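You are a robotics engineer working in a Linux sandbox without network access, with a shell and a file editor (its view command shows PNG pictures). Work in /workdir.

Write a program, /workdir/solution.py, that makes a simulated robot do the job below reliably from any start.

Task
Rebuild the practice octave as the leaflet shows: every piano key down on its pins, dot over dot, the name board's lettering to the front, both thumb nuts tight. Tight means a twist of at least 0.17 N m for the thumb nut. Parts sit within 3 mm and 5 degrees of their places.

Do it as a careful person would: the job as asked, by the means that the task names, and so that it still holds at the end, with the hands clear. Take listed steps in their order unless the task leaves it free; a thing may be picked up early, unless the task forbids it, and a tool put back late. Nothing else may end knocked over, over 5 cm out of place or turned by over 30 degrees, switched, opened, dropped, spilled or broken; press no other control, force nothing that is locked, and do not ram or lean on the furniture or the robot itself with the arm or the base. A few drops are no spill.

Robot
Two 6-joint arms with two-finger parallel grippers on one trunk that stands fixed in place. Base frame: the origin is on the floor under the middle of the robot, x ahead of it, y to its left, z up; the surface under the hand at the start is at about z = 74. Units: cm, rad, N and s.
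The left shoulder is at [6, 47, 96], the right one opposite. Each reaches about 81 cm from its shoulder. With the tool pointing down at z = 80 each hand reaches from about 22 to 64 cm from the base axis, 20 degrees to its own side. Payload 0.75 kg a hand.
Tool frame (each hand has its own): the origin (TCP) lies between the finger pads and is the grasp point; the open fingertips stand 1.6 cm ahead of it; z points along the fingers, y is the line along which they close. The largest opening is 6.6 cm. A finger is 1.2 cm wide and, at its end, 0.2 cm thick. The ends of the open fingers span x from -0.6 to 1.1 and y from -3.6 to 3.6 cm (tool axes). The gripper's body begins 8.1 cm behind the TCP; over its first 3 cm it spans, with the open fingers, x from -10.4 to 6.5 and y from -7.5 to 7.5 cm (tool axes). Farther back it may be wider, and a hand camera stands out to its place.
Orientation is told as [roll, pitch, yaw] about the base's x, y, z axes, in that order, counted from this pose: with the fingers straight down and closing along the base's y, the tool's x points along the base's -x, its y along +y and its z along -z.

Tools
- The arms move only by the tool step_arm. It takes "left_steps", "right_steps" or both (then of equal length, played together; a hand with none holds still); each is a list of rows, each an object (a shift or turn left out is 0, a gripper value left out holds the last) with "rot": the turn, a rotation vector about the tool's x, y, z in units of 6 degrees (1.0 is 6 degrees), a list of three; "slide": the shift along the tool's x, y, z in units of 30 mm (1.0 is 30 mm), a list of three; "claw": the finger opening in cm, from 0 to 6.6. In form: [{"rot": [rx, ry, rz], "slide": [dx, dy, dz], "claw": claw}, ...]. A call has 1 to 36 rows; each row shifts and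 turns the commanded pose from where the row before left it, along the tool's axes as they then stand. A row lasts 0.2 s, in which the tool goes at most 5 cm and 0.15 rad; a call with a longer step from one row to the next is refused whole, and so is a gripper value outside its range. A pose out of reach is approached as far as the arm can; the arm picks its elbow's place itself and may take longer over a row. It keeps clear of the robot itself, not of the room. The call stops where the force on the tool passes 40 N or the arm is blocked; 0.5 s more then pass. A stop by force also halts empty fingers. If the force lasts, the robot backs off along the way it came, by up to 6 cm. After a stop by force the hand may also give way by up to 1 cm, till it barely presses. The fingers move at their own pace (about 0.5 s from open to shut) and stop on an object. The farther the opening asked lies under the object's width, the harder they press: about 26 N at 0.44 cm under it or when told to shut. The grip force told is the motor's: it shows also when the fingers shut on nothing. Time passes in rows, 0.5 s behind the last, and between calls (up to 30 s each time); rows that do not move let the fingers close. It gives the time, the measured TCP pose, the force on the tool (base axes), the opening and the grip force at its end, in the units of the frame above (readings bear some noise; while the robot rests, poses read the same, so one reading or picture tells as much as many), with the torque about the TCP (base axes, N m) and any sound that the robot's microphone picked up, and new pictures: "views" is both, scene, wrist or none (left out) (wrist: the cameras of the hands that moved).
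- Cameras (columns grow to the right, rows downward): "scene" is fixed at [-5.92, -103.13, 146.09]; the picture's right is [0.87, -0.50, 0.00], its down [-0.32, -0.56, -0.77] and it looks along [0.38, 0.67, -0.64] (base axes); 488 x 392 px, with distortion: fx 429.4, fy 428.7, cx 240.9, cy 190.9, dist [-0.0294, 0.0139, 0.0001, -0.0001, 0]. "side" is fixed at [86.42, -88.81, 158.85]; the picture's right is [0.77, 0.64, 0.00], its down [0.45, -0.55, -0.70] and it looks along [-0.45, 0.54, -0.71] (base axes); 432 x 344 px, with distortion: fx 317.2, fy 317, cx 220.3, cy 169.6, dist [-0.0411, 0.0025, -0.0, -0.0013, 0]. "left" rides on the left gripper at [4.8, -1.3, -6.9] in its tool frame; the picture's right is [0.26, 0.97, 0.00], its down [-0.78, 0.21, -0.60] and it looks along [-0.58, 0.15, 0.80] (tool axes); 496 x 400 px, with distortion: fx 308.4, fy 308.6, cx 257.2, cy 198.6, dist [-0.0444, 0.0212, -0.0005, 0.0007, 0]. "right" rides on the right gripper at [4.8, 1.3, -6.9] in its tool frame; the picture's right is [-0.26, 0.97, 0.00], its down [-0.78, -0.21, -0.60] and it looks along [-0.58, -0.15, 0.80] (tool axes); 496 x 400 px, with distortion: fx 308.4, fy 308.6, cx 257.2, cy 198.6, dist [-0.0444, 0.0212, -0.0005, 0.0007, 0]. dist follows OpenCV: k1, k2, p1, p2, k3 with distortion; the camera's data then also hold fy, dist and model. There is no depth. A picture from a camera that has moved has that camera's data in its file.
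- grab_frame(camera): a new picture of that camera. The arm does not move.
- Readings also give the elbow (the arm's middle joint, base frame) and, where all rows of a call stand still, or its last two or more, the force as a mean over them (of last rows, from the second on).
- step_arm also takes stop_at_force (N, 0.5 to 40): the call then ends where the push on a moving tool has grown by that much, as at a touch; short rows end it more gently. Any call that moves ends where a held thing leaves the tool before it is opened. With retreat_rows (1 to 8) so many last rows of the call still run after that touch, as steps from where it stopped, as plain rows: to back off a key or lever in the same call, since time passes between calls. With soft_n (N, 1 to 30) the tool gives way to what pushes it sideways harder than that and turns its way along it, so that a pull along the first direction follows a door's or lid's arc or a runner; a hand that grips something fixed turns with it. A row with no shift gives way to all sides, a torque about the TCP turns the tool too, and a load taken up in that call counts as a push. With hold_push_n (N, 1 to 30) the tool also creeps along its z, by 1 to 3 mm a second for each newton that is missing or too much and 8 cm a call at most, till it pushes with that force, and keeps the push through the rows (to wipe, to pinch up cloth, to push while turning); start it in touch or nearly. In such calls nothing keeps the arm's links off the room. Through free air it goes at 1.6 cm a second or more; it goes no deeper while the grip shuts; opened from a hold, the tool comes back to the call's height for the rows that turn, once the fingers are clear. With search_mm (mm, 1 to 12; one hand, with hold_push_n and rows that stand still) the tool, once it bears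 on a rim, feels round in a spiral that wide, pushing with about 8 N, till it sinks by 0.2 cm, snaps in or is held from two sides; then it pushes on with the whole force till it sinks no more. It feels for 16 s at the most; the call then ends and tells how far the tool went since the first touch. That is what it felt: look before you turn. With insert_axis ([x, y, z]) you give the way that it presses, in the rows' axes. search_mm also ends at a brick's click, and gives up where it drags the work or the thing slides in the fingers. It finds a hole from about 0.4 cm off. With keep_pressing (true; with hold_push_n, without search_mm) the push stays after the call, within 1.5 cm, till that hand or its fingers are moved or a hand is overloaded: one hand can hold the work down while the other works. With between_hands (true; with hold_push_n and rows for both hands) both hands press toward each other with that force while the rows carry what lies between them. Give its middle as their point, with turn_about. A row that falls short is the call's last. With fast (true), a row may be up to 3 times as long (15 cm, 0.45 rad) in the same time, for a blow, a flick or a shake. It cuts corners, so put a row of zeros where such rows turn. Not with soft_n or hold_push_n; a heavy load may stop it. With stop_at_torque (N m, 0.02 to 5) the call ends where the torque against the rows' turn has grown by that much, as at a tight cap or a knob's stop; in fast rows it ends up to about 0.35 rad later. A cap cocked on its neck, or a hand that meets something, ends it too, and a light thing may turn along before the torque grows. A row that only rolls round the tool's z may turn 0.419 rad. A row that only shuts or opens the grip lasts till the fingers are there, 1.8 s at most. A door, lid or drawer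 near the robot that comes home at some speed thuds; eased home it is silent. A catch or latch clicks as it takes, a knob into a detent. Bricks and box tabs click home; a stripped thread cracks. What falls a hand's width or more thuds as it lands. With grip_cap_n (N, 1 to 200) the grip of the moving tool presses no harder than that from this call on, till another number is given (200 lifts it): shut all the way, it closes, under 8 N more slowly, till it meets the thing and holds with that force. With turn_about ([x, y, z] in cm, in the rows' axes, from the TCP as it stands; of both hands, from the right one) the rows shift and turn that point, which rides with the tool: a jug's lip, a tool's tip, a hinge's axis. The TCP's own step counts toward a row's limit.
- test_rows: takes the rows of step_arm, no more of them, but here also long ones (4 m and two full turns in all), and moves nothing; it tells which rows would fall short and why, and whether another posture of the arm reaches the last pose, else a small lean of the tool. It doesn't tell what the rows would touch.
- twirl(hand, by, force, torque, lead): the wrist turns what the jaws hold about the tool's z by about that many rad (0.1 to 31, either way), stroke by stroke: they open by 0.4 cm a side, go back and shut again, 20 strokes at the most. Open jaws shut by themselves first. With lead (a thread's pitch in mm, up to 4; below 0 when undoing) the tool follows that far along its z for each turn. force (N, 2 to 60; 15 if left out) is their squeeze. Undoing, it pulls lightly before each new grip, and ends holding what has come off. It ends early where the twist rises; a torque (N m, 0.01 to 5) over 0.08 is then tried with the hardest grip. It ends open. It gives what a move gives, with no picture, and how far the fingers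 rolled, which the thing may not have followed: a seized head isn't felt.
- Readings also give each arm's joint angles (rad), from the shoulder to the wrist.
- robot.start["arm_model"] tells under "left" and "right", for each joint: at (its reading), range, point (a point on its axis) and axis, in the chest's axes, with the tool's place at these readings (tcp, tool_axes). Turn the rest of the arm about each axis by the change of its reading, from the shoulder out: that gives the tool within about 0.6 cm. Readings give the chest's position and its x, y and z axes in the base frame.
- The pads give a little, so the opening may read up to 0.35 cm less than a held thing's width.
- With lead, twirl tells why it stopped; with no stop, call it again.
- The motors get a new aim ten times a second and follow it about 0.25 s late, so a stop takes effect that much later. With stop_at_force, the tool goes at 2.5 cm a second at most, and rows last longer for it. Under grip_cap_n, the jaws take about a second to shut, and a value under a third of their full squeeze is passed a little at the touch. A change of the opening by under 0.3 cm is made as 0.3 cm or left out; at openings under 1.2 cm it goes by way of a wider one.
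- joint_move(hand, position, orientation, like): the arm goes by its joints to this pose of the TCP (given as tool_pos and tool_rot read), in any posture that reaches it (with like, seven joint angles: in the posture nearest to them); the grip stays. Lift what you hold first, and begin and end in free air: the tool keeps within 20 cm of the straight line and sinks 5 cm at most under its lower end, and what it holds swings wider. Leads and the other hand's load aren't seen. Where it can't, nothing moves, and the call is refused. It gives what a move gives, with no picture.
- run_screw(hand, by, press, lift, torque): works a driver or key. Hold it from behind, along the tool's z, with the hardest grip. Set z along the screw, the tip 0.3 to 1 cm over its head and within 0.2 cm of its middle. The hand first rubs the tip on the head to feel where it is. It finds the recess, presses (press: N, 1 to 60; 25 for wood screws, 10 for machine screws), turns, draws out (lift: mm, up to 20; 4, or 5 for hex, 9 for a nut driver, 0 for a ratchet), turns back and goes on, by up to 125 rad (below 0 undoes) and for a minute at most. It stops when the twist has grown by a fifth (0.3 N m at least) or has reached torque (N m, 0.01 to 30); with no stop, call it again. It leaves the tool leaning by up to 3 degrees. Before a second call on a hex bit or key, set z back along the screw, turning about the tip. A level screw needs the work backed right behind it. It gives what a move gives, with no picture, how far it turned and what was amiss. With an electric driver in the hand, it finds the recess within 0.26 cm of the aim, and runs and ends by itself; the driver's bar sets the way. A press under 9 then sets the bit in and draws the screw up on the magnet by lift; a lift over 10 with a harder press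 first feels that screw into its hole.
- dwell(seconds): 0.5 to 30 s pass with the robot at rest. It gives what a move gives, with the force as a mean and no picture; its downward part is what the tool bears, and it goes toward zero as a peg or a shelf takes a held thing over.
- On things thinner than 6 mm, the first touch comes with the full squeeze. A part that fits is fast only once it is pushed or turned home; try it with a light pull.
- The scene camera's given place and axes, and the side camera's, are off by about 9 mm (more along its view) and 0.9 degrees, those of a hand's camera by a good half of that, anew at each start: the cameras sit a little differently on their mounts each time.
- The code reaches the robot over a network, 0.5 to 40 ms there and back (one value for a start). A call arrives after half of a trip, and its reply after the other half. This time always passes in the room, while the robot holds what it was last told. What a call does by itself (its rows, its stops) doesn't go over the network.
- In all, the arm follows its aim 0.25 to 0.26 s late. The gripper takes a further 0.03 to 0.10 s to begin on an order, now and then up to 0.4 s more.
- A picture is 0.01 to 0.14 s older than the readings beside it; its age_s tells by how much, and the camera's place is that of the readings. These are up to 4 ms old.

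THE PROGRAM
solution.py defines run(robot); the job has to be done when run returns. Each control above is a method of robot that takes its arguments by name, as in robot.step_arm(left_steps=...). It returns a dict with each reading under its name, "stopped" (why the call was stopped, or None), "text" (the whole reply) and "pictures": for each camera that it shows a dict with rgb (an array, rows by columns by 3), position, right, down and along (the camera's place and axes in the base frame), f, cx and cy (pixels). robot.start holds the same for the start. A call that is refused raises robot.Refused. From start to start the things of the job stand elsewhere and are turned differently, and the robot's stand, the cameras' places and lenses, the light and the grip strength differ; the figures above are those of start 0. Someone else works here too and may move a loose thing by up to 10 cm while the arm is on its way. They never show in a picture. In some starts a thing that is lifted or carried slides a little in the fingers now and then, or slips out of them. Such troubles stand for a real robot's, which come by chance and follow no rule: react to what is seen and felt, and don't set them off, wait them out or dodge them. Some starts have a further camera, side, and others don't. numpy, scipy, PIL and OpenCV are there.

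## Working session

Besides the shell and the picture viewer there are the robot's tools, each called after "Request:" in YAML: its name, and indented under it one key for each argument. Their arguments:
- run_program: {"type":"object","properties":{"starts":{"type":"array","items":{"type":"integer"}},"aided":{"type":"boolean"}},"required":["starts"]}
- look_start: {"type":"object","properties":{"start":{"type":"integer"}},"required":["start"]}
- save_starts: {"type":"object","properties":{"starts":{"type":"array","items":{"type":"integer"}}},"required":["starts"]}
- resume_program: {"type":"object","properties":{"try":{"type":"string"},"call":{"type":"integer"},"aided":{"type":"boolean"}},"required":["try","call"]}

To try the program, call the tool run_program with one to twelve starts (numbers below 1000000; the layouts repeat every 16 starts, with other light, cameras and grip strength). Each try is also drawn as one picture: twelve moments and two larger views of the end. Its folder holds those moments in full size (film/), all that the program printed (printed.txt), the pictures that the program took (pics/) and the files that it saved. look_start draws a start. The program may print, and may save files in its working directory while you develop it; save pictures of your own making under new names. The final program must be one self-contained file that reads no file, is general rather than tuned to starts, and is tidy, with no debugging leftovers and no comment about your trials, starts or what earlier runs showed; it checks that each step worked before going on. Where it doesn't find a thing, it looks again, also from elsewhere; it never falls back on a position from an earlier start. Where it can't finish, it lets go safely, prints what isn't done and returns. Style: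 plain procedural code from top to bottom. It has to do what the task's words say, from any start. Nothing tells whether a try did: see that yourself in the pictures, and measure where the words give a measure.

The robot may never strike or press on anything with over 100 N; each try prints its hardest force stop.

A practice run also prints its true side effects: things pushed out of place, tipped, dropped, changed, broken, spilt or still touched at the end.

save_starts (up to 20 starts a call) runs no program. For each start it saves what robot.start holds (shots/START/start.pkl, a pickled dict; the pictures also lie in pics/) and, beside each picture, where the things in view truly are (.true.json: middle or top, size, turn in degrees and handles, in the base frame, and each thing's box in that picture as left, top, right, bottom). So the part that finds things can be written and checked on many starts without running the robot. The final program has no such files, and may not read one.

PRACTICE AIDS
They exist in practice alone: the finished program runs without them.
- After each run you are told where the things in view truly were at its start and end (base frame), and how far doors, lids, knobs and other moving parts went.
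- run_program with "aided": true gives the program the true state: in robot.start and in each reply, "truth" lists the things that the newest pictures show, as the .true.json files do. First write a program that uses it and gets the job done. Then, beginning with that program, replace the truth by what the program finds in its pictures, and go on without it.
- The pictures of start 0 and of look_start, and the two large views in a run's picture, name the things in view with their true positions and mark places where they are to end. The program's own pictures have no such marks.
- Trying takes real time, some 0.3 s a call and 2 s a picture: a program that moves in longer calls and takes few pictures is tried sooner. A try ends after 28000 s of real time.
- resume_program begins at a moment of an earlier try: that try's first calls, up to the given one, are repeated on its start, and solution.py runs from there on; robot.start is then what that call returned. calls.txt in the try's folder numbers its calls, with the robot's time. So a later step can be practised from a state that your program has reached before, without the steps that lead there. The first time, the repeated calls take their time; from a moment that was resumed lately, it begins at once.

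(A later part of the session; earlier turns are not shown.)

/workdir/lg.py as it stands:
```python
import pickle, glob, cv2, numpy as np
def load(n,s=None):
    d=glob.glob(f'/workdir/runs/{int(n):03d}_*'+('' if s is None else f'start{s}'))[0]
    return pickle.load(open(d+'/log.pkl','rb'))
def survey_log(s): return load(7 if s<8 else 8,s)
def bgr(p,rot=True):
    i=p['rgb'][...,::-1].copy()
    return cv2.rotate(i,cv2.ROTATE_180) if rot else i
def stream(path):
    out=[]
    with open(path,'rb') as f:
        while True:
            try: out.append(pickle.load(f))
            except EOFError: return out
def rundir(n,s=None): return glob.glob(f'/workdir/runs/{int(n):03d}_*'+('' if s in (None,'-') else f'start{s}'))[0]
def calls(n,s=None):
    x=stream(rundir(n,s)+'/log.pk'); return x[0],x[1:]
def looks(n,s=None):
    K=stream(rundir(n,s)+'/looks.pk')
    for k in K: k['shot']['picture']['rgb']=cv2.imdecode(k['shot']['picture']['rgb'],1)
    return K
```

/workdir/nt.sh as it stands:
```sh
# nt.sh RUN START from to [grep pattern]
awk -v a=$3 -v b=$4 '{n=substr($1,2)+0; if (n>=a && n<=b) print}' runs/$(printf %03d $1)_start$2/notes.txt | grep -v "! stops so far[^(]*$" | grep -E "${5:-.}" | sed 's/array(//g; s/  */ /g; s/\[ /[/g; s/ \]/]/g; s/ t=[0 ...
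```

```bash
cd /workdir; W=190 ./nt.sh 24 82 566 680 | head -90
```

```text
[566] set down [-0.17 0.111 -0.151 0.004 0.002 0.001] -1.6
[568] checkpoint 578 MB
[568] == front strip right 0.0 0 0 False
[571] sight front strip right 0.52 0.51 143.0 [-0.364 0.112 0. 0. 0. 0.002] [0.056 -0.045 -0.044 0.001 0.001 0.]
[574] sight front strip right 0.49 0.39 183.0 [-0.297 0.058 0. 0. 0. 0.] [0.026 -0.008 -0.012 0. 0. 0.]
[579] gripped 0.99 [-0.025 0.093 0.053 0.001 0.003 -0.001]
[581] inspect 0.62 0.4 166.0 0.38 86.0 [-0. 0.011 0.046 0.003 0.001 -0.003] [0.05 0.007 -0.03 0. -0. 0.001]
[585] inspect 0.62 0.31 166.0 0.55 628.0 [0.001 0.009 0.014 0. -0.001 -0.002] [0.087 -0.092 0.106 -0.002 0.004 0.003]
[586] helper 0.54 0.24 57.0 0.59 493.0 [-0.012 -0.005 0.103 0. -0.003 0.] [-0.026 0.064 0.117 -0.002 0.001 0.001]
[589] inspect 0.5 0.29 162.0 0.52 530.0 [0.002 -0.003 -0.015 -0. -0.004 -0.002] [0.107 -0.096 0.127 -0.002 0.005 0.001]
[591] inspect 0.48 0.34 166.0 0.47 637.0 [0.001 -0.001 -0.001 -0. -0.001 -0.002] [0.16 -0.087 0.117 -0.001 -0.002 0.005]
[592] helper 0.55 0.0 43.0 0.64 532.0 [0.042 -0.002 0.024 0. 0.009 0.001] [0.026 0.09 0.059 -0. -0.001 0.002]
[592] hover [0.031 0.068 2.011 -0.008 -0.001 -0.005] -1.5
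[593] down [0.022 -0.043 0.96 -0.001 -0.003 -0.002] [-1.7, 0.1, -1.0]
[594] down [0.029 0.034 0.889 0.004 -0.004 -0.003] [-4.7, -6.3, 12.6]
[594] threaded [0.029 0.034 0.889 0.004 -0.004 -0.003] [-4.7, -6.3, 12.6]
[596] inspect 0.47 0.3 166.0 0.52 607.0 [0.003 0.004 -0.02 0. -0.006 -0.001] [0.064 -0.055 0.086 -0. 0.003 0.]
[597] helper 0.52 0.04 45.0 0.63 552.0 [-0.072 -0.004 0.057 0. -0.001 -0.] [0.021 0.092 0.064 -0.001 0. 0.002]
[599] inspect 0.47 0.3 166.0 0.5 613.0 [0.003 -0.002 -0.015 0.001 -0.005 -0.002] [0.06 -0.081 0.114 -0.002 0.002 0.003]
[600] helper 0.47 0.14 44.0 0.63 556.0 [-0.046 -0.001 0.017 0. 0.005 0.] [0.03 0.092 0.036 -0.001 -0. 0.002]
[600] hover [-0.047 -0.062 1.889 -0.002 0.003 -0.007] -1.6
[601] down [-0.13 -0.089 0.948 -0. 0.002 -0.001] [1.1, -0.5, 1.1]
[602] down [-0.086 0.051 0.836 0.003 0.002 0.001] [-9.0, -12.9, 12.6]
[602] threaded [-0.086 0.051 0.836 0.003 0.002 0.001] [-9.0, -12.9, 12.6]
[604] inspect 0.46 0.26 166.0 0.44 662.0 [0.003 0.009 -0.018 -0.001 -0.006 -0.002] [0.101 -0.051 0.137 -0.001 0.002 0.002]
[605] helper 0.58 0.09 41.0 0.62 535.0 [-0.086 -0.006 0.093 0. -0.001 -0.] [0.037 0.086 0. -0.001 -0. 0.002]
[607] inspect 0.39 0.06 168.0 0.44 686.0 [0.002 -0.007 -0.008 -0. -0.003 -0.002] [0.09 -0.103 0.135 -0.003 0.001 0.005]
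[608] helper 0.57 0.3 46.0 0.62 532.0 [0.043 -0.003 0.051 0. 0.004 0.] [0.03 0.087 0.014 -0.001 0. 0.002]
[608] hover [0.163 0.054 1.87 -0.005 -0. -0.004] -0.3
[609] down [-0.034 -0.058 1.009 -0.001 -0.001 -0.001] [0.5, 0.1, -1.0]
[610] down [0.065 0.155 0.926 0.009 -0.007 -0.] [-4.8, -6.6, 9.6]
[610] threaded [0.165 0.155 0.926 0.009 -0.007 -0.] [-4.8, -6.6, 9.6]
[612] inspect 0.39 0.07 177.0 0.41 693.0 [0.002 -0.002 -0.018 0.002 -0.004 -0.002] [0.112 -0.071 0.154 -0.002 -0.001 0.005]
[613] helper 0.54 0.28 42.0 0.61 517.0 [-0.067 -0.003 0.046 0. 0.006 0.] [0.022 0.09 0.028 -0.001 0. 0.001]
[616] inspect 0.44 0.02 178.0 0.44 649.0 [0. 0. -0.01 0.002 -0.001 -0.002] [0.079 -0.062 0.115 0. 0.002 0.001]
[617] helper 0.41 0.24 47.0 0.63 545.0 [0.236 -0. -0.005 0. 0.001 -0.] [0.009 0.095 0.041 -0. 0.001 0.002]
[618] hover [-0.139 -0.091 1.94 -0.002 0.002 -0.002] -3.6
[619] down [-0.176 0.019 1.028 0.003 0.002 -0.002] [-0.9, -3.1, -1.3]
[620] down [-0.098 0.254 0.948 0.009 -0.004 -0.001] [-7.1, -10.3, 11.4]
[620] threaded [-0.198 0.254 0.948 0.009 -0.004 -0.001] [-7.1, -10.3, 11.4]
[622] inspect 0.47 0.29 174.0 0.46 608.0 [0.002 0.001 -0.016 0.001 -0.005 -0.004] [0.115 -0.09 0.12 -0.003 -0.001 0.005]
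[623] helper 0.54 0.13 47.0 0.63 534.0 [-0.025 -0.002 0.032 0. 0.004 0.] [0.001 0.094 0.067 -0. 0.001 0.001]
[625] inspect 0.46 0.29 177.0 0.46 654.0 [0.003 -0.003 -0.019 0.001 -0.005 -0.003] [0.073 -0.048 0.115 -0. 0.001 0.001]
[626] helper 0.59 0.12 44.0 0.62 535.0 [-0.295 -0.002 0.022 0. 0.009 0.001] [-0.001 0.091 0.067 -0. 0.001 0.001]
[627] hover [0.06 0.184 1.846 0.002 -0.003 -0.003] 0.5
[628] down [-0.026 -0.079 1.026 -0.001 -0.001 -0.001] [-2.2, -5.5, -0.5]
[629] down [-0.013 0.097 0.873 0.004 -0.001 0.001] [-4.7, -7.4, 17.8]
[629] threaded [-0.013 0.217 0.873 0.004 -0.001 0.001] [-4.7, -7.4, 17.8]
[631] inspect 0.42 0.0 179.0 0.43 634.0 [0. 0.009 0.005 -0. -0. -0.001] [0.096 -0.08 0.116 -0.003 0.001 0.003]
[632] helper 0.44 0.11 46.0 0.61 535.0 [-0.015 -0.005 0.067 0. -0.007 -0.001] [-0.006 0.07 0.046 -0.001 0.001 0.002]
[634] inspect 0.42 0.03 184.0 0.44 665.0 [0. -0.005 0.005 0.001 -0. -0.003] [0.071 -0.073 0.13 -0.003 0.001 0.002]
[635] helper 0.5 0.14 43.0 0.61 546.0 [0.026 -0. 0.002 0. 0.002 0.] [0.001 0.073 0.046 -0.001 -0. 0.002]
[635] hover [0.04 -0.076 1.837 0.002 0.001 -0.002] -0.9
[636] down [-0.037 -0.02 0.927 -0.001 0.003 0.001] [2.1, 2.5, -1.2]
[637] down [-0.028 0.065 0.784 0.007 0. 0.001] [-3.4, -4.3, 10.2]
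[637] threaded [-0.028 -0.055 0.784 0.007 0. 0.001] [-3.4, -4.3, 10.2]
[639] inspect 0.43 0.28 182.0 0.44 670.0 [0.001 0.012 0.006 -0.001 -0.001 -0.001] [0.098 -0.063 0.16 -0.003 0.001 0.002]
[640] helper 0.5 0.15 45.0 0.6 529.0 [-0.145 -0.006 0.103 0. -0.006 -0.] [-0.009 0.083 0.032 -0.001 0. 0.002]
[643] inspect 0.44 0.05 174.0 0.44 579.0 [0. -0.01 0.015 0.001 -0.001 -0.001] [0.141 -0.05 -0.038 0. -0.004 0.003]
[644] helper 0.53 0.19 46.0 0.59 509.0 [-0.088 0.004 -0.062 -0. 0.018 0.001] [0.03 0.109 0.033 -0. -0.001 -0.]
[645] hover [0.23 0.007 1.827 -0.001 -0.001 -0.001] -1.8
[646] down [-0.067 -0.065 1.006 -0. -0. 0.001] [0.0, 0.8, 1.1]
[647] down [0.042 0.112 0.94 0.009 -0.003 0.001] [-0.5, -2.6, 12.9]
[647] threaded [0.242 0.112 0.94 0.009 -0.003 0.001] [-0.5, -2.6, 12.9]
[649] inspect 0.34 0.0 192.0 0.34 661.0 [0. 0.009 0.013 -0.001 0.001 -0.002] [0.156 0.024 0.027 0.001 -0.003 0.005]
[650] helper 0.54 0.03 41.0 0.57 514.0 [-0.067 -0.001 0.018 0. 0.002 0.] [0.038 0.106 -0.007 -0. -0.001 -0.001]
[653] inspect 0.39 0.01 195.0 0.43 576.0 [-0. 0.005 0.006 0.001 -0. -0.002] [0.094 -0.121 0.185 -0.003 0.001 0.005]
[654] GUESSES 5 0.22 0.37
[654] helper 0.44 0.47 28.0 0.61 556.0 [0.886 -0.005 0.083 0. -0.012 -0.001] [0.008 0.067 -0.007 -0.001 -0. 0.001]
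[655] hover [-0.22 -0.069 1.964 -0.003 0. 0.003] -2.2
[656] down [-0.118 -0.163 0.943 -0.002 0.001 0.002] [-1.0, -2.1, -1.2]
[657] down [-0.142 -0.017 0.491 0. 0.004 -0.004] [-2.8, -1.8, 2.9]
[658] down [-0.123 0.069 0.443 0.005 -0.001 -0.003] [-5.2, -7.8, 6.7]
[658] threaded [-0.323 0.069 0.443 0.005 -0.001 -0.003] [-5.2, -7.8, 6.7]
[663] checked 0.24 0.24 171.0 [0.088 0.015 0.338 -0.042 0.009 -0.004] [0.845 -0.169] [24.693 -16.088 74. -0. 0. -0.016] [-0.051 -0.131 0.062 -0.002 -0.006 -0.002]
[663] SETBACK the front strip is not all the way down
[663] checkpoint 578 MB
[663] == front strip right 0.0 0 0 False
[665] sight front strip right 0.26 0.26 96.0 [-0.221 0.045 0.01 -0.001 -0.031 -0.013] [-0.141 -0.112 0.06 0.003 -0.003 0.002]
[667] sight front strip right 0.19 0.17 122.0 [-0.127 0.042 -0.025 0.001 -0.017 -0.016] [-0.222 -0.155 0.137 0.003 -0.001 -0.001]
[667] SETBACK the front strip is not where it was
[667] checkpoint 578 MB
[678] sought front strip True 0.46 [23.923 -16.123 75.783 -0.248 -0.247 1.476]
[678] SETBACK the front strip lies under fitted parts
[678] checkpoint 578 MB
[678] SETBACK the front strip lies under fitted parts
[678] checkpoint 578 MB
[678] SETBACK the front strip lies under fitted parts
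[678] checkpoint 578 MB
[678] SETBACK the front strip lies under fitted parts
```

```bash
cd /workdir; cat src/d_arm.py; cat src/h_room.py
```

```text
# ---------------------------------------------------------------- the arms

UPPER_ARM, FOREARM, HAND, ELBOW_LEAN = 30.594, 30.0, 20.0, 0.1974
REACH = UPPER_ARM + FOREARM - 0.15
JOINT_LOW = np.array([-2.0, -1.2, 0.0, -2.2, 0.25, -3.0])
JOINT_HIGH = np.array([2.0, 1.185, 2.9, 2.2, 2.15, 3.0])
FRICTION = np.array([0.0026, 0.005, 0.0068, 0.0018, 0.0026, 0.0024])
TOUCH = 4.0  # N; friction alone shows less than this upward


def tool_poses(arm, q):
    """Tool poses for rows of six joint angles."""
    upper, fore = q[:, 1] + ELBOW_LEAN, q[:, 1] + q[:, 2]
    out = UPPER_ARM * np.sin(upper) + FOREARM * np.sin(fore)
    wrist = np.c_[out * np.cos(q[:, 0]), out * np.sin(q[:, 0]), UPPER_ARM * np.cos(upper) + FOREARM * np.cos(fore)]
    poses = np.tile(np.eye(4), (len(q), 1, 1))
    poses[:, :3, :3] = (Rotation.from_euler("ZY", np.c_[q[:, 0], fore]) * Rotation.from_euler("ZYZ", q[:, 3:])).as_matrix()
    poses[:, :3, 3] = arm.shoulder + wrist + HAND * poses[:, :3, 2]
    return poses


def wrists(arm, poses):
    return poses[:, :3, 3] - HAND * poses[:, :3, 2] - arm.shoulder


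def joints_for(arm, poses):
    """Joint angles for these tool poses; a wrist that is too far out is drawn in."""
    poses = np.reshape(poses, (-1, 4, 4))
    wrist = wrists(arm, poses)
    span = np.clip(np.linalg.norm(wrist, axis=1), 1.0, UPPER_ARM + FOREARM - 0.01)
    line = np.arctan2(np.hypot(wrist[:, 0], wrist[:, 1]), wrist[:, 2])
    upper = line - np.arccos((span ** 2 + UPPER_ARM ** 2 - FOREARM ** 2) / (2 * span * UPPER_ARM))
    fore = line + np.arccos((span ** 2 + FOREARM ** 2 - UPPER_ARM ** 2) / (2 * span * FOREARM))
    heading = np.arctan2(wrist[:, 1], wrist[:, 0])
    rest = Rotation.from_euler("ZY", np.c_[heading, fore]).inv().as_matrix() @ poses[:, :3, :3]
    return np.c_[heading, upper - ELBOW_LEAN, fore - upper + ELBOW_LEAN, np.arctan2(rest[:, 1, 2], rest[:, 0, 2]),
                 np.arccos(np.clip(rest[:, 2, 2], -1, 1)), np.arctan2(rest[:, 2, 1], -rest[:, 2, 0])]


def spare_reach(arm, poses):
    """How many cm each pose lies inside the arm's reach; below zero where a joint cannot take it."""
    poses = np.reshape(poses, (-1, 4, 4))
    q = joints_for(arm, poses) - arm.offsets
    room = np.minimum(q - JOINT_LOW, JOINT_HIGH - q).min(1)
    return np.minimum(REACH - np.linalg.norm(wrists(arm, poses), axis=1), 40 * room)


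def hand_pose(position, yaw=0.0, pitch=0.0, roll=0.0):
    return pose(position, Rotation.from_euler("xyz", [roll, pitch, yaw]).as_matrix() @ DOWN)


def lean_and_yaw(arm, a):
    """A tool pose as a lean from straight down and a yaw, the latter counted as the wrist is wound."""
    axis = np.cross(-Z, a[:3, 2])
    lean = axis / max(norm(axis), 1e-9) * np.arctan2(norm(axis), -a[2, 2])
    upright = turn(-lean) @ a[:3, :3] @ DOWN
    q = joints_for(arm, a)[0]
    wound = q[0] - q[5] - q[3] * np.cos(q[4])
    return lean, wound + (np.arctan2(upright[1, 0], upright[0, 0]) - wound + np.pi) % (2 * np.pi) - np.pi


def route(arm, stations, pace=1.0):
    """Poses, one a row, on straight lines through the stations."""
    poses = []
    for a, b in zip(stations, stations[1:]):
        (lean, yaw), (next_lean, next_yaw) = lean_and_yaw(arm, a), lean_and_yaw(arm, b)
        angle = np.hypot(norm(next_lean - lean), next_yaw - yaw)
        count = int(max(norm(b[:3, 3] - a[:3, 3]) / 3.6, angle / 0.115) / pace) + 1
        for share in np.arange(1, count + 1) / count:
            matrix = turn(lean + share * (next_lean - lean)) @ turn(Z * (yaw + share * (next_yaw - yaw))) @ DOWN
            poses.append(pose(a[:3, 3] + share * (b[:3, 3] - a[:3, 3]), matrix))
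    return np.array(poses)


def sag(q):
    """How far the arm's own weight draws each joint past its aim."""
    fore = q[:, 1] + q[:, 2]
    hand = np.sin(fore) * np.cos(q[:, 4]) + np.cos(fore) * np.sin(q[:, 4]) * np.cos(q[:, 3])
    levers = np.c_[np.sin(q[:, 1] + ELBOW_LEAN), np.sin(fore), hand]
    return levers @ np.array([[0, 0.0163, 0, 0, 0, 0], [0, 0.0149, 0.0063, 0, 0, 0], [0, 0.0044, 0.0065, 0, 0, 0]])


def make_arm(reply, side):
    """offsets are the errors of the joints' readings; trim is what the last picture added to them."""
    shoulder = np.add(reply["chest position"], reply["arm_model"][side]["point"][1])
    return Record(side=side, sign=1 if side == "left" else -1, shoulder=shoulder, offsets=np.zeros(6), trim=np.eye(4),
                  aim=None, mount=None, held=None, hold=None, sweeps=0)


def other_arm(bench, arm):
    return bench.arms[bench.arms[0] is arm]


def read_arms(bench, reply):
    """Takes in the readings of a reply; arm.pose is where the tool truly is, as far as is known."""
    bench.reply = reply
    for arm in bench.arms:
        roll, pitch, yaw = reply[arm.side + "_tool_rot"]
        arm.read = hand_pose(reply[arm.side + "_tool_pos"], yaw, pitch, roll)
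        arm.joints = joints_for(arm, arm.read)[0]
        arm.pose = arm.trim @ tool_poses(arm, arm.joints[None] + arm.offsets)[0]
        arm.opening = max(reply[arm.side + "_grip_width"], 0.0)
        if arm.aim is None:
            arm.aim = tool_poses(arm, arm.joints - sag(arm.joints[None]))[0]
        if arm.held:
            arm.held.pose = arm.pose @ arm.held.grip


def rows_to(arm, aims):
    """Rows that take the commanded pose through the aims."""
    rows = []
    for aim in aims:
        whole = untwist(inverse(arm.aim) @ aim)
        for left in range(int(max(norm(whole[:3]) / 4.9, norm(whole[3:]) / 0.147)) + 1, 0, -1):
            step = untwist(inverse(arm.aim) @ aim) / left
            rows.append({"slide": (step[:3] / 3).tolist(), "rot": (step[3:] / np.radians(6)).tolist()})
            arm.aim = arm.aim @ twist(step)
    return rows


def play(bench, arm, rows, **options):
    """Plays rows; tells whether they ran to their end."""
    for first in range(0, len(rows), 36):
        try:
            read_arms(bench, bench.robot.step_arm(**{arm.side + "_steps": rows[first:first + 36]}, **options))
        except bench.robot.Refused as refusal:
            arm.aim = arm.read
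            raise Setback(f"the robot refused a move: {refusal}")
        if bench.reply["stopped"]:
            arm.aim = arm.read
        check_grips(bench)
        if bench.reply["stopped"]:
            return False
    return True


def check_grips(bench):
    for arm in bench.arms:
        part = arm.held
        if part and arm.opening < 0.45 * part.width:
            arm.held = part.holder = None
            lose(part)
            raise Setback(f"the {part.name} slipped out of the hand")


def bearing(bench, arm):
    """How hard the hand bears down on something."""
    return bench.reply[arm.side + "_contact_force"][2]


def move(bench, arm, *stations, claw=None, pace=1.0, free=True, **options):
    """Moves through true tool poses and tells whether nothing stopped it.

    Each joint is led by its sag and its friction, and the latter is taken back at the end. After a move
    through free air, what is left of the error corrects the idea of where the commanded pose lies.
    """
    path = inverse(arm.trim) @ np.array([arm.pose, *route(arm, [arm.pose, *stations], pace)])
    q = joints_for(arm, path) - arm.offsets
    droop = sag(q[1:])
    friction = FRICTION + 0.63 * np.abs(droop) * (np.arange(6) == 1)
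    led = q[1:] - droop + friction * np.clip(np.diff(q, axis=0) / 0.001, -1, 1)
    rows = rows_to(arm, tool_poses(arm, np.vstack([led, led[-1], led[-1], q[-1] - droop[-1]])))
    if claw is not None:
        rows[0]["claw"] = claw
    ended = play(bench, arm, rows, **options)
    if ended and free and bearing(bench, arm) < TOUCH:
        error = gap(tool_poses(arm, q[-1:])[0], arm.read)
        size = np.abs(error / np.repeat([0.2, 0.006], 3)).max()
        arm.aim = nudged(arm.aim, error * (1 - 0.7 / max(size, 1)))
    return ended


def arrive(bench, arm, target, within=0.08, **options):
    """Moves to a pose in free air, and again till it is met; tells how far off it stays."""
    touches = 0
    for _ in range(4):
        ended = move(bench, arm, target, **options)
        touches += max(bearing(bench, arm) // TOUCH, 0)
        if not ended or touches > 1:
            raise Setback("the hand met something")
        error = gap(target, arm.pose)
        miss = max(norm(error[:2]), abs(error[2]) / 2.2, 12 * norm(error[3:]))
        if miss < within:
            break
    return miss


def set_fingers(bench, arm, opening):
    play(bench, arm, [{"claw": float(np.clip(opening, 0, 6.6))}])


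# ---------------------------------------------------------------- room for the hands

LEAFLET_LEAN = 0.25


def lattice(first, second, counts):
    """Points that fill the solid between two rectangles, each given as (xs, ys, z)."""
    u, v, w = (share.ravel() for share in np.meshgrid(*(np.linspace(0, 1, count) for count in counts)))
    ends = [np.c_[xs[0] + u * (xs[1] - xs[0]), ys[0] + v * (ys[1] - ys[0]), np.full(len(u), z)] for xs, ys, z in (first, second)]
    return ends[0] + w[:, None] * (ends[1] - ends[0])


def block(xs, ys, zs, counts):
    return lattice((xs, ys, zs[0]), (xs, ys, zs[1]), counts)


FINGER_POINTS = np.vstack([lattice(((-0.2, 0.8), (0, 0.16), 1.63), ((-1.35, 1.43), (0.32, 1.6), -1.55), (5, 2, 8)),
                           lattice(((-1.5, 1.5), (0.36, 1.8), -2.0), ((-2.5, 2.1), (0.6, 3.0), -4.4), (5, 3, 4)),
                           block((-3.2, 3.25), (0.55, 3.1), (-5.2, -7.5), (5, 2, 2))])
BODY_POINTS = np.vstack([block((-2.5, 2.5), (-7.5, 7.5), (-8, -11), (3, 9, 2)), block((-10.4, -4), (-2.2, 2.2), (-8, -12), (4, 3, 2)),
                         block((3, 6.5), (-2.6, 2.6), (-6, -9), (3, 3, 2)), block((-3, 3), (-3, 3), (-13, -22), (2, 2, 4))])
HAND_BALLS = np.array([(0, 0, -0.5, 2.5), (0, 3.5, -5, 3.5), (0, -3.5, -5, 3.5), (0, 5, -9.5, 3.2), (0, -5, -9.5, 3.2),
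                       (-7.5, 0, -10, 3.6), (4, 0, -7.5, 3.2), (0, 0, -11, 4.5), (0, 0, -16, 4.5)])


def hand_points(opening):
    finger = FINGER_POINTS + Y * opening / 2
    return np.vstack([finger, finger * [1, -1, 1], BODY_POINTS])


def clearance(bench, points, ignored=()):
    """About how far the points are from the nearest thing; below zero inside one."""
    least = 3.0
    for thing in bench.things:
        if thing.pose is not None and thing not in ignored:
            own = apply(inverse(thing.pose), points)
            own = own[((own > thing.form.low - least) & (own < thing.form.high + least)).all(1)]
            if len(own):
                corners = thing.form.corners
                close = ((corners.max(1) > own.min(0) - least) & (corners.min(1) < own.max(0) + least)).all(1)
                planes = thing.form.planes[close]
                least = (planes[..., :3] @ own.T + planes[..., 3:]).max(1).min(initial=least)
    upright = points - LEAFLET_LEAN * (points[:, 2:] - TABLE) * X
    return min(least, bench.backdrop[cells_at(upright)].min() - 0.5)


def map_table(bench, shots):
    """Notes which map cells are table, and how far each is from the large things behind the parts, such as the leaflet."""
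    table = make_maps(shots, [(TABLE, "table")], bench.things)[0] > 0.45
    bench.worktop = cv2.morphologyEx(table.astype(np.uint8), cv2.MORPH_CLOSE, np.ones((15, 15)))
    large = cv2.morphologyEx((~table & (MAP_XS > 57)[:, None]).astype(np.uint8), cv2.MORPH_OPEN, np.ones((35, 35)))
    bench.backdrop = cv2.distanceTransform(1 - large, cv2.DIST_L2, 5) * CELL


def arm_balls(arm, a):
    """Middles and radii of balls that together hold the arm when its tool has the pose a."""
    q = joints_for(arm, a)[0]
    elbow = arm.shoulder + UPPER_ARM * turn(Z * q[0]) @ turn(Y * (q[1] + ELBOW_LEAN)) @ Z
    forearm = np.linspace(elbow, apply(a, -Z * HAND), 7)
    return np.vstack([apply(a, HAND_BALLS[:, :3]), forearm]), np.r_[HAND_BALLS[:, 3], [4.5] * 7]


def arm_gap(bench, arm, a):
    """How near the arm comes to the other one when its tool has the pose a."""
    other = other_arm(bench, arm)
    fixed, radii = arm_balls(other, other.pose)
    return (np.linalg.norm(arm_balls(arm, a)[0][:, None] - fixed, axis=2) - radii - radii[:, None]).min()


def room_at(bench, arm, poses, opening):
    """The room that the hand and what it holds have in each of these poses."""
    points = hand_points(opening)
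    if arm.held:
        points = np.vstack([points, apply(arm.held.grip, part_points(arm.held))])
    return np.array([min(arm_gap(bench, arm, a) - 1.5, clearance(bench, apply(a, points), [arm.held])) for a in poses])


def drawn_in(arm, a, spare=0.4):
    """The pose, moved toward the shoulder as far as the reach requires."""
    wrist = wrists(arm, a[None])[0]
    level = np.sqrt(max((REACH - spare) ** 2 - wrist[2] ** 2, 1))
    return shifted(a, -wrist * [1, 1, 0] * max(1 - level / norm(wrist[:2]), 0))


def ways_to(arm, target):
    """Lists of stations from where the hand is to the target, the low and short ones first."""
    hub = arm.shoulder + [28, -arm.sign * 18, 0]
    for aside in (0 * X, 3 * X, -3 * X, 3 * Y, -3 * Y):
        start = drawn_in(arm, shifted(arm.pose, aside), 0.1)
        for height, by_hub in ((0, False), (84, False), (87, False), (90, False), (94, False), (92, True), (100, True)):
            ends = [drawn_in(arm, shifted(a, Z * max(height - a[2, 3], 0))) for a in (start, target)]
            middle = route(arm, ends)
            middle = pose((*hub[:2], height), middle[len(middle) // 2][:3, :3])
            stations = ((start, aside.any()), (ends[0], height > start[2, 3]), (middle, by_hub), (ends[1], height > target[2, 3]))
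            yield [a for a, needed in stations if needed] + [target]


def travel(bench, arm, target, claw=None):
    """Takes the hand to a pose above the work, on the lowest way that leaves it room, and a load more room."""
    arm.trim = np.eye(4)
    read_arms(bench, bench.reply)
    ends, best = np.array([arm.pose, target]), (-np.inf, -np.inf, None)
    opening = arm.opening if claw is None else max(claw, arm.opening)
    at_ends = room_at(bench, arm, ends, opening)
    for number, stations in enumerate(ways_to(arm, target)):
        if best[1] >= 0 or (number == 7 and best[0] >= 0):
            break
        path = route(arm, [arm.pose, *stations], 0.5)
        if spare_reach(arm, path).min() > -0.6:
            room, away = room_at(bench, arm, path, opening), np.linalg.norm(path[:, None, :2, 3] - ends[:, :2, 3], axis=2)
            wanted = np.minimum((at_ends - 0.1 * np.abs(at_ends) - 0.1 + 0.25 * away).min(1), 2.5 if arm.held else 1.2)
            lack = min((room - np.minimum(wanted, 0.3)).min(), 0)
            best = max(best, (lack, (room - wanted).min(), stations), key=lambda item: item[:2])
    if best[0] < 0:
        raise Setback("there is no free way for the hand")
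    if not move(bench, arm, *best[2], claw=claw):
        raise Setback("the hand met something on its way")


def make_way(bench, arm):
    """Parks the other arm at its own side."""
    other = other_arm(bench, arm)
    rest = hand_pose((30, other.sign * 52, 99), -other.sign * 0.2)
    if norm(other.pose[:3, 3] - rest[:3, 3]) > 12:
        travel(bench, other, rest)


def snap(bench, arm):
    play(bench, arm, [{}], views="wrist")
    return take_shot(bench, arm)


def trim_by(bench, shot):
    """Corrects the arm's pose by what was learnt from its newest shot."""
    shot.arm.trim = camera_pose(shot) @ inverse(camera_pose(shot) @ inverse(twist(shot.slack)))
    read_arms(bench, bench.reply)
    bench.shot = shot


def look(bench, arm, spreads, slack=CAMERA_SPREAD):
    """Takes a picture and fits the camera and the things named in spreads to it."""
    shot = snap(bench, arm)
    matches = refine([shot], bench.things, spreads, MEDIUM, slack=slack)
    trim_by(bench, shot)
    return matches


def viewpoint(bench, arm, point, yaw, distance=22.0, slant=0.35):
    """A tool pose within reach from which the camera sees the point: as near as may be to this heading and slant."""
    sight = arm.mount[:3, :3] @ np.array([0, -0.17, 1]) / np.hypot(0.17, 1)
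    choices = []
    for turned, tilt, farther in itertools.product((0, 0.4, -0.4, 0.8, -0.8, 1.3, -1.3), (0, 0.2, 0.4, 0.6), (0, 5, 10, 16)):
        a = hand_pose((0, 0, 0), yaw + turned, 0.45 - slant - tilt)
        a[:3, 3] = point - a[:3, :3] @ (arm.mount[:3, 3] + sight * (distance + farther))
        choices.append((abs(turned) + 2 * tilt + farther / 12, a))
    for cost, a in sorted(choices, key=lambda choice: choice[0]):
        if spare_reach(arm, a)[0] > 0.5 and a[2, 3] > 82 and room_at(bench, arm, [a], 6.6)[0] > 2:
            return a
    return None


def view(bench, arm, point, yaw, **wishes):
    """A list with one shot of the point, or with none where it cannot be seen."""
    a = viewpoint(bench, arm, point, yaw, **wishes)
    if a is None:
        return []
    make_way(bench, arm)
    travel(bench, arm, a, claw=None if arm.held else 6.6)
    return [snap(bench, arm)]


def heading(arm, point):
    return np.arctan2(point[1] - arm.shoulder[1], point[0] - arm.shoulder[0])


def nearest_arm(bench, point):
    return min(bench.arms, key=lambda arm: norm(point - arm.shoulder))
```

```bash
cd /workdir; cat lk.py; python lk.py 24 82 "[571,574,586,592,654,663]" 1.3 3
```

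```text
# lk.py RUN START "indices" scale cols [plain] : overlays of the logged looks -> tmp/a.png
from dev import *
from lg import looks
def rebuild(lk,before=False):
    shot=Record(**lk['shot']); shot.arm=Record(**lk['shot']['arm']); shot.fingers=finger_mask(shot.opening)
    if not hasattr(shot,'other'): shot.other=(6.6,pose((0,0,500)))
    things=[make_part('frame','fixed',frame_solids()),make_platform(),*make_parts()]
    for t,d,b in zip(things,lk['things'],lk['before']):
        t.pose,t.grip,t.base=d['pose'],d['grip'],things[0] if d['fitted'] else None
        if before: t.pose,t.grip=b
        t.holder=shot.arm if d['held']==shot.arm.side else (Record() if d['held'] else None)
    return shot,things
if __name__=='__main__':
    K=looks(sys.argv[1],sys.argv[2]); ims=[]
    ns=[k['n'] for k in K]
    for n in eval(sys.argv[3]):
        k=K[ns.index(n)] if n in ns else K[int(np.argmin(np.abs(np.array(ns)-n)))]
        shot,things=rebuild(k); sc=float(sys.argv[4])
        im=cv2.resize(bgr(shot.picture),None,fx=2,fy=2,interpolation=cv2.INTER_CUBIC) if len(sys.argv)>6 else shot_overlay(shot,things,2)
        cv2.putText(im,str(k['n']),(5,35),0,1.2,(0,255,255),2); ims.append(im)
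    mont(ims,'/workdir/tmp/a.png',sc/2,int(sys.argv[5]))
```

View /workdir/tmp/a.png

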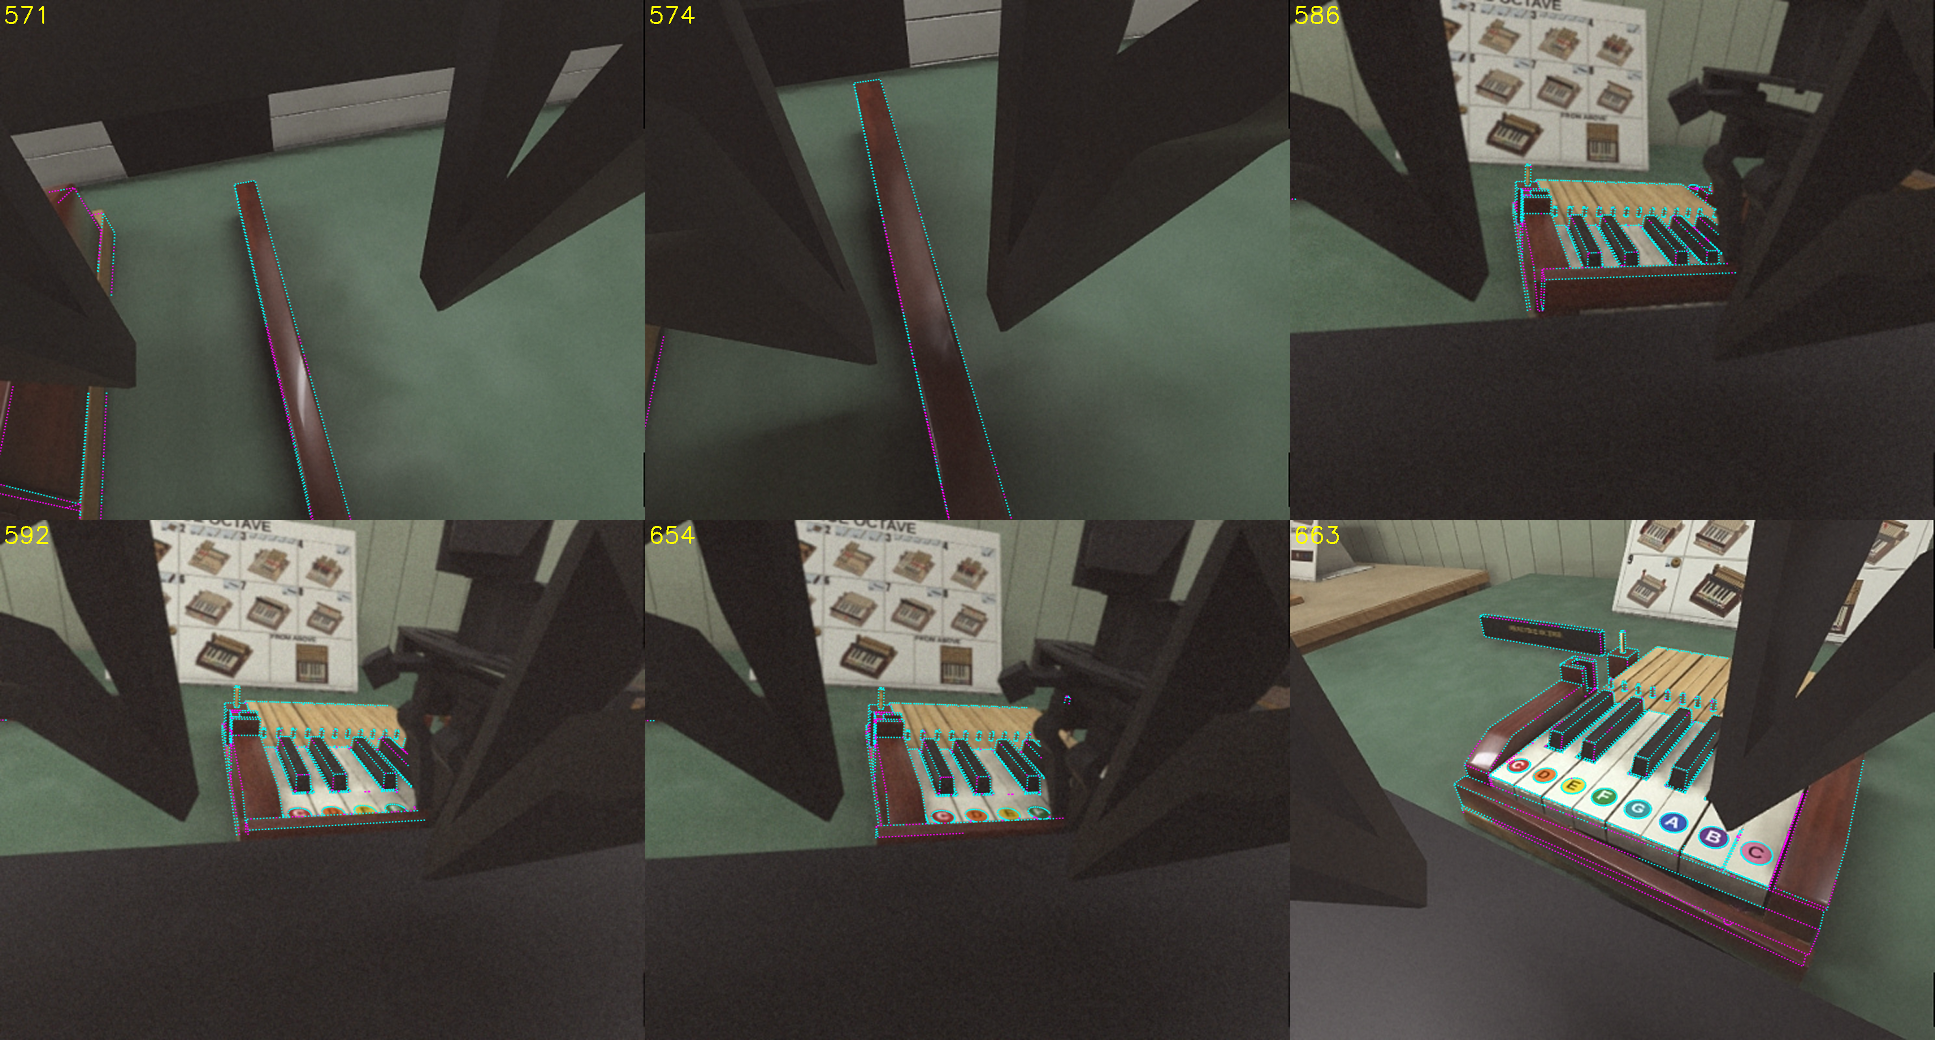

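```bash
cd /workdir; W=170 ./nt.sh 24 84 483 900 "SETBACK|==|threaded|checked|sought|helper|review front|slip|sight" | head -100
```

```text
[483] checked 0.41 0.41 139.0 [-0.038 0.013 -0.097 -0.004 -0.015 -0.002] [-0.185 -0.01] [24.45 -4.205 74. 0. 0. -0.014] [-0.018 0.054 0.189 -0.002 -0.003 -0.002]
[483] == front strip left 0.0 0 0 False
[486] sight front strip left 0.4 0.41 142.0 [0.152 0.253 0. 0. -0. 0.004] [0.007 -0.01 0.007 -0. 0. 0.]
[488] sight front strip left 0.45 0.43 179.0 [0.031 0.097 0. -0. 0. 0.004] [0.001 -0.005 0.003 0. -0. -0.]
[496] helper 0.54 0.57 51.0 0.61 537.0 [-0.229 -0.005 0.094 0. 0.009 0.001] [-0.151 0.026 0.151 -0. -0.002 -0.]
[502] helper 0.37 0.3 23.0 0.63 583.0 [-0.906 -0.001 0.018 0. 0.009 0.001] [-0.215 0.064 0.161 -0. 0.001 -0.002]
[506] threaded [0.018 -0.193 0.854 -0.009 -0.004 0.] [-2.0, 3.0, 4.2]
[509] helper 0.45 0.22 52.0 0.62 617.0 [-0.32 0. -0.013 0. -0.011 -0.001] [-0.196 0.088 0.141 0. -0.001 -0.001]
[512] helper 0.46 0.33 30.0 0.61 657.0 [-0.428 0.001 -0.021 -0. 0.003 0.] [-0.223 0.066 0.159 -0. 0.001 -0.002]
[517] threaded [0.052 -0.19 0.839 -0.008 -0.002 -0.001] [-3.6, 6.9, 0.9]
[520] helper 0.54 0.32 54.0 0.61 635.0 [-0.169 -0.006 0.087 0. -0.002 -0.] [-0.171 0.046 0.163 -0.001 0. -0.002]
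[520] slip [2.158 -0.011 0.022 -0.002 -0.008 -0.005]
[520] SETBACK the front strip has slid in the hand
[529] == front strip left 0.0 0 0 False
[531] sight front strip left 0.43 0.02 143.0 [0.011 0.167 -0. -0. 0. -0.003] [-0.087 0.058 -0.001 -0.001 -0.001 0.001]
[533] sight front strip left 0.42 0.02 179.0 [0.032 0.025 -0. 0. 0. 0.003] [-0.067 0.002 -0.058 0. -0.001 -0.]
[542] helper 0.44 0.31 57.0 0.62 512.0 [-0.768 -0.002 0.032 0. 0.004 0.] [-0.129 0.03 0.152 -0.001 -0.001 -0.]
[548] helper 0.41 0.19 20.0 0.63 615.0 [0.278 0.001 -0.02 -0. -0.002 -0.] [-0.196 0.055 0.13 0. 0.001 -0.002]
[552] threaded [0.092 -0.179 0.836 -0.007 -0.004 -0.] [-2.1, 3.4, 4.1]
[555] helper 0.41 0.23 48.0 0.63 573.0 [-0.431 -0.002 0.031 0. -0.002 0.] [-0.187 0.058 0.133 0.001 0. -0.002]
[558] helper 0.33 0.38 21.0 0.62 627.0 [2.066 -0.002 0.034 0. 0.003 0.] [-0.206 0.058 0.11 0.001 0. -0.002]
[561] threaded [-0.04 -0.171 0.881 -0.007 -0.004 0.] [-1.0, -3.0, 4.8]
[564] helper 0.36 0.31 20.0 0.6 503.0 [-0.251 -0.001 0.012 0. 0.001 0.] [-0.185 0.062 0.099 0.001 0. -0.002]
[568] helper 0.39 0.23 26.0 0.6 520.0 [-0.553 0.001 -0.013 -0. 0.002 0.] [-0.197 0.067 0.1 0.001 0.001 -0.001]
[573] threaded [0.044 -0.164 0.824 -0.006 -0.001 -0.] [-0.3, 0.4, 5.4]
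[576] helper 0.35 0.26 21.0 0.61 555.0 [-0.315 -0.003 0.038 0. 0.002 0.] [-0.189 0.066 0.097 0.001 -0.001 -0.002]
[579] helper 0.38 0.13 21.0 0.61 586.0 [-0.135 0.001 -0.018 -0. -0.006 -0.] [-0.192 0.061 0.087 0. -0.001 -0.002]
[583] threaded [-0.084 -0.122 0.916 -0.007 -0.004 -0.001] [-3.6, 9.3, 2.6]
[586] helper 0.41 0.26 34.0 0.62 572.0 [-0.514 -0.001 0.004 0. 0. 0.] [-0.18 0.06 0.102 0. -0.001 -0.002]
[589] helper 0.38 0.28 21.0 0.62 616.0 [1.881 -0. 0. 0. 0. 0.] [-0.197 0.068 0.098 0.001 -0. -0.002]
[595] threaded [0.004 -0.212 0.883 -0.013 -0.004 -0.002] [2.7, -9.5, 8.1]
[598] helper 0.48 0.23 43.0 0.59 500.0 [-0.604 -0.005 0.07 0. -0.005 0.] [-0.103 0.05 0.118 0. -0.002 -0.002]
[601] helper 0.42 0.39 30.0 0.61 537.0 [-0.274 0.002 -0.029 -0. -0.001 0.] [-0.123 0.056 0.142 0. -0.002 -0.002]
[605] threaded [-0.031 -0.279 0.812 -0.005 0. -0.005] [-0.1, -0.4, 7.7]
[608] helper 0.42 0.4 21.0 0.61 566.0 [-0.265 -0. 0.001 0. -0.008 -0.] [-0.126 0.06 0.112 0. -0.002 -0.002]
[611] helper 0.49 0.29 44.0 0.62 559.0 [-0.649 -0.001 0.009 0. -0.006 0.] [-0.12 0.054 0.122 0. -0.002 -0.002]
[615] threaded [0.245 -0.129 0.96 -0.008 -0.003 -0.002] [-1.3, -0.6, 9.7]
[618] helper 0.38 0.4 49.0 0.61 590.0 [-0.342 -0. 0.001 0. -0.007 -0.] [-0.092 0.037 0.131 0. -0.002 -0.002]
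[622] helper 0.44 0.35 24.0 0.63 679.0 [-0.911 -0. 0.008 0. 0.005 0.] [-0.12 0.003 0.11 -0.001 -0.002 -0.002]
[626] threaded [-0.15 -0.149 0.899 -0.006 -0.003 0.002] [-3.6, 6.2, 3.8]
[629] helper 0.4 0.29 26.0 0.62 652.0 [-0.447 -0.001 0.019 -0. -0.001 0.] [-0.097 0.01 0.146 -0.001 -0.002 -0.001]
[629] slip [2.329 -0.036 -0.124 -0.001 -0.03 -0.011]
[629] SETBACK the front strip has slid in the hand
[639] == front strip left 0.0 0 0 False
[641] sight front strip left 0.42 0.0 140.0 [0.017 0.075 -0. 0. -0. -0.002] [-0.106 0.05 -0.002 -0. -0.001 0.001]
[644] sight front strip left 0.43 0.02 176.0 [0.049 0.002 0. 0. 0. 0.002] [-0.08 0.007 -0.035 0. -0.001 -0.]
[652] helper 0.3 0.3 87.0 0.6 490.0 [-0.712 -0.006 0.091 -0. 0.002 0.] [-0.08 0.016 0.127 -0.001 -0.002 -0.001]
[659] helper 0.3 0.35 22.0 0.61 615.0 [2.139 0. 0.002 -0. -0. -0.] [-0.134 0.04 0.119 0.001 -0.001 -0.001]
[663] threaded [0.013 -0.219 0.901 -0.012 -0.003 -0.002] [-2.6, 2.6, 4.7]
[666] helper 0.43 0.31 42.0 0.61 485.0 [-0.603 -0.001 0.002 0. -0.012 -0.] [-0.092 0.045 0.093 0.001 -0.002 -0.002]
[670] helper 0.36 0.32 20.0 0.62 544.0 [2.061 -0. 0.002 0. -0. -0.] [-0.128 0.047 0.088 0.001 -0.002 -0.002]
[670] slip [-2.879 -0.014 -0.087 -0.003 -0.007 -0.002]
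[670] SETBACK the front strip has slid in the hand
[680] == front strip left 0.0 0 0 False
[682] sight front strip left 0.51 0.02 140.0 [0.062 -0.066 0. 0. -0. -0.004] [-0.086 0.06 -0.006 -0. -0.002 0.001]
[684] sight front strip left 0.44 0.01 179.0 [-0.013 0.043 -0. 0. 0. 0.004] [-0.075 0.019 -0.053 -0. -0.001 -0.]
[692] helper 0.44 0.17 54.0 0.59 542.0 [-0.131 -0.003 0.059 0. 0.002 0.] [-0.058 0.02 0.142 -0. -0.001 -0.]
[698] helper 0.52 0.22 41.0 0.61 589.0 [-0.569 -0.003 0.038 0. -0.002 0.] [-0.097 0.058 0.129 -0. -0.001 -0.002]
[703] threaded [0.033 -0.121 0.95 -0.007 -0.002 -0.] [-4.1, 7.8, 2.9]
[706] helper 0.53 0.41 51.0 0.62 605.0 [-0.61 -0.002 0.013 0. -0.004 0.] [-0.082 0.058 0.122 0. -0.001 -0.002]
[709] helper 0.34 0.18 27.0 0.62 656.0 [-0.112 0.002 -0.024 -0. 0.002 0.] [-0.101 0.043 0.135 -0. -0.001 -0.001]
[713] threaded [0.008 -0.121 0.872 -0.007 -0.002 -0.001] [-2.9, 4.3, 6.3]
[716] helper 0.51 0.25 53.0 0.61 635.0 [-0.688 -0.002 0.025 0. -0.007 -0.] [-0.073 0.052 0.119 -0. -0.002 -0.001]
[716] slip [2.201 -0.019 0.018 -0.003 -0.008 -0.004]
[716] SETBACK the front strip has slid in the hand
[725] == front strip left 0.0 0 0 False
[727] sight front strip left 0.43 0.01 142.0 [0.057 0.167 0. -0. -0. -0.002] [-0.093 0.035 -0.003 0. -0.002 0.001]
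[729] sight front strip left 0.43 0.01 179.0 [0.047 0.028 -0. 0. 0. 0.002] [-0.085 0.008 -0.068 -0. -0.001 -0.]
[737] helper 0.35 0.2 60.0 0.62 500.0 [-0.851 -0.005 0.087 0. 0.002 0.001] [-0.049 0.004 0.107 -0. -0.003 -0.001]
[743] helper 0.4 0.24 40.0 0.63 603.0 [-0.568 -0.003 0.04 0. -0.001 0.] [-0.098 0.047 0.108 0. -0.002 -0.002]
[747] threaded [-0.094 -0.069 0.501 -0.003 -0.001 0.002] [0.6, -0.3, 1.6]
[752] checked 0.0 0.0 0.0 [0. 0. 0. 0. 0. 0.] [0. -0.] [24.551 -4.201 74. 0. 0. -0.016] [-0.075 -0.081 0.078 -0.002 -0.002 -0.]
[754] checked 0.29 0.07 169.0 [-0.201 -0.049 -1.876 -0.001 -0.022 -0.001] [-1.867 -1.884] [24.524 -4.238 74. 0. 0. -0.017] [0.012 -0.061 0.178 -0.005 -0.002 -0.001]
[754] == name board left 6.5 0 -0.45 True
[757] sight name board left 0.64 0.61 147.0 [0.104 0.456 -0. -0. -0. 0.007] [-0.002 -0.005 -0.013 0. 0. 0.]
[760] sight name board left 0.6 0.54 165.0 [0.068 0.114 -0. -0. 0. -0.001] [0. -0.001 -0.003 -0. -0. -0.]
[771] == name board left 0.45 0.15 0 False
[773] sight name board left 0.47 0.47 148.0 [0.118 -0.216 0. 0. -0. -0.004] [-0.008 0.006 0.012 -0. -0. -0.]
[775] sight name board left 0.55 0.54 186.0 [0.006 0.033 0. 0. -0. -0.] [0. -0.004 0.006 0. 0. 0.]
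[783] helper 0.59 0.41 98.0 0.53 828.0 [-0.064 -0.008 0.177 0.001 0.024 0.001] [-0.078 0.051 0.179 0.001 -0.002 -0.001]
[787] helper 0.57 0.36 95.0 0.55 866.0 [-0.011 0.001 -0. -0. -0.001 0.] [-0.076 0.085 0.194 0.002 -0.003 -0.002]
[795] helper 0.58 0.43 69.0 0.52 796.0 [0.028 0.005 -0.066 -0. 0.006 0.] [-0.08 0.117 0.206 0.003 -0.002 -0.002]
[795] threaded [0.084 0.022 0.042 -0.011 0.011 -0.001] [-3.1, 4.1, -1.9]
[800] checked 0.69 0.0 90.0 [-0.044 0.001 -0.179 -0.001 0.007 -0.001] [-0.171 -0.187] [24.504 -4.22 74. 0. 0. -0.014] [-0.02 -0.16 0.117 -0.002 -0.001 -0.003]
[800] == rail right 0.0 0 0 False
[802] sight rail right 0.63 0.64 153.0 [-0.271 0.077 0. -0. -0. -0.] [-0.008 -0.025 -0.02 0. 0. 0.]
[804] sight rail right 0.46 0.44 191.0 [0.054 -0.006 0. -0. 0. -0.001] [-0.03 -0.02 0.02 -0. -0.001 0.]
[812] helper 0.53 0.56 117.0 0.58 546.0 [-0.12 -0.003 -0.011 0. 0.001 0.001] [-0.127 0.156 0.182 0.006 -0.002 -0.007]
[815] helper 0.63 0.62 114.0 0.54 544.0 [-0.021 0.005 0.081 0. 0.003 -0.] [-0.112 0.142 0.163 0.004 -0.002 -0.007]
[819] helper 0.46 0.44 115.0 0.53 432.0 [-0.014 0.008 0.052 -0. -0. 0.003] [-0.119 0.178 0.165 0.006 -0.003 -0.007]
[819] threaded [-0.065 0.179 0.025 0.001 0.001 -0.001] [6.3, 7.4, 0.3]
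[824] checked 0.57 0.56 159.0 [-0.017 0.059 -0.04 0.002 -0.007 -0.001] [-0.061 -0.02] [24.449 -4.135 74. 0. 0. -0.016] [-0.099 -0.062 0.105 0.001 0.001 0.002]
[824] == thumb nut right 6.37 -0.45 0 True
[826] sight thumb nut right 0.57 0.6 89.0 [-0.019 -0.098 0. 0. -0. -0.002] [-0.006 -0.149 0.084 0.002 -0. -0.]
[828] sight thumb nut right 0.57 0.55 107.0 [-0.005 0.026 0. 0. -0. -0.002] [-0.022 -0.151 0.08 0.001 -0. 0.]
[839] == thumb nut left 0.0 0 0 False
[842] sight thumb nut left 0.66 0.66 94.0 [0.012 -0.083 0. 0. 0. -0.] [0.011 -0.075 -0.18 -0.007 0. 0.004]
[844] sight thumb nut left 0.66 0.64 114.0 [0.008 -0.005 0. -0. -0. 0.003] [0.004 -0.102 -0.116 -0.007 0. 0.002]
[859] threaded [-0.111 0.014 0.702 0.001 -0.001 0.] [0.8, -0.9, 0.4]
```

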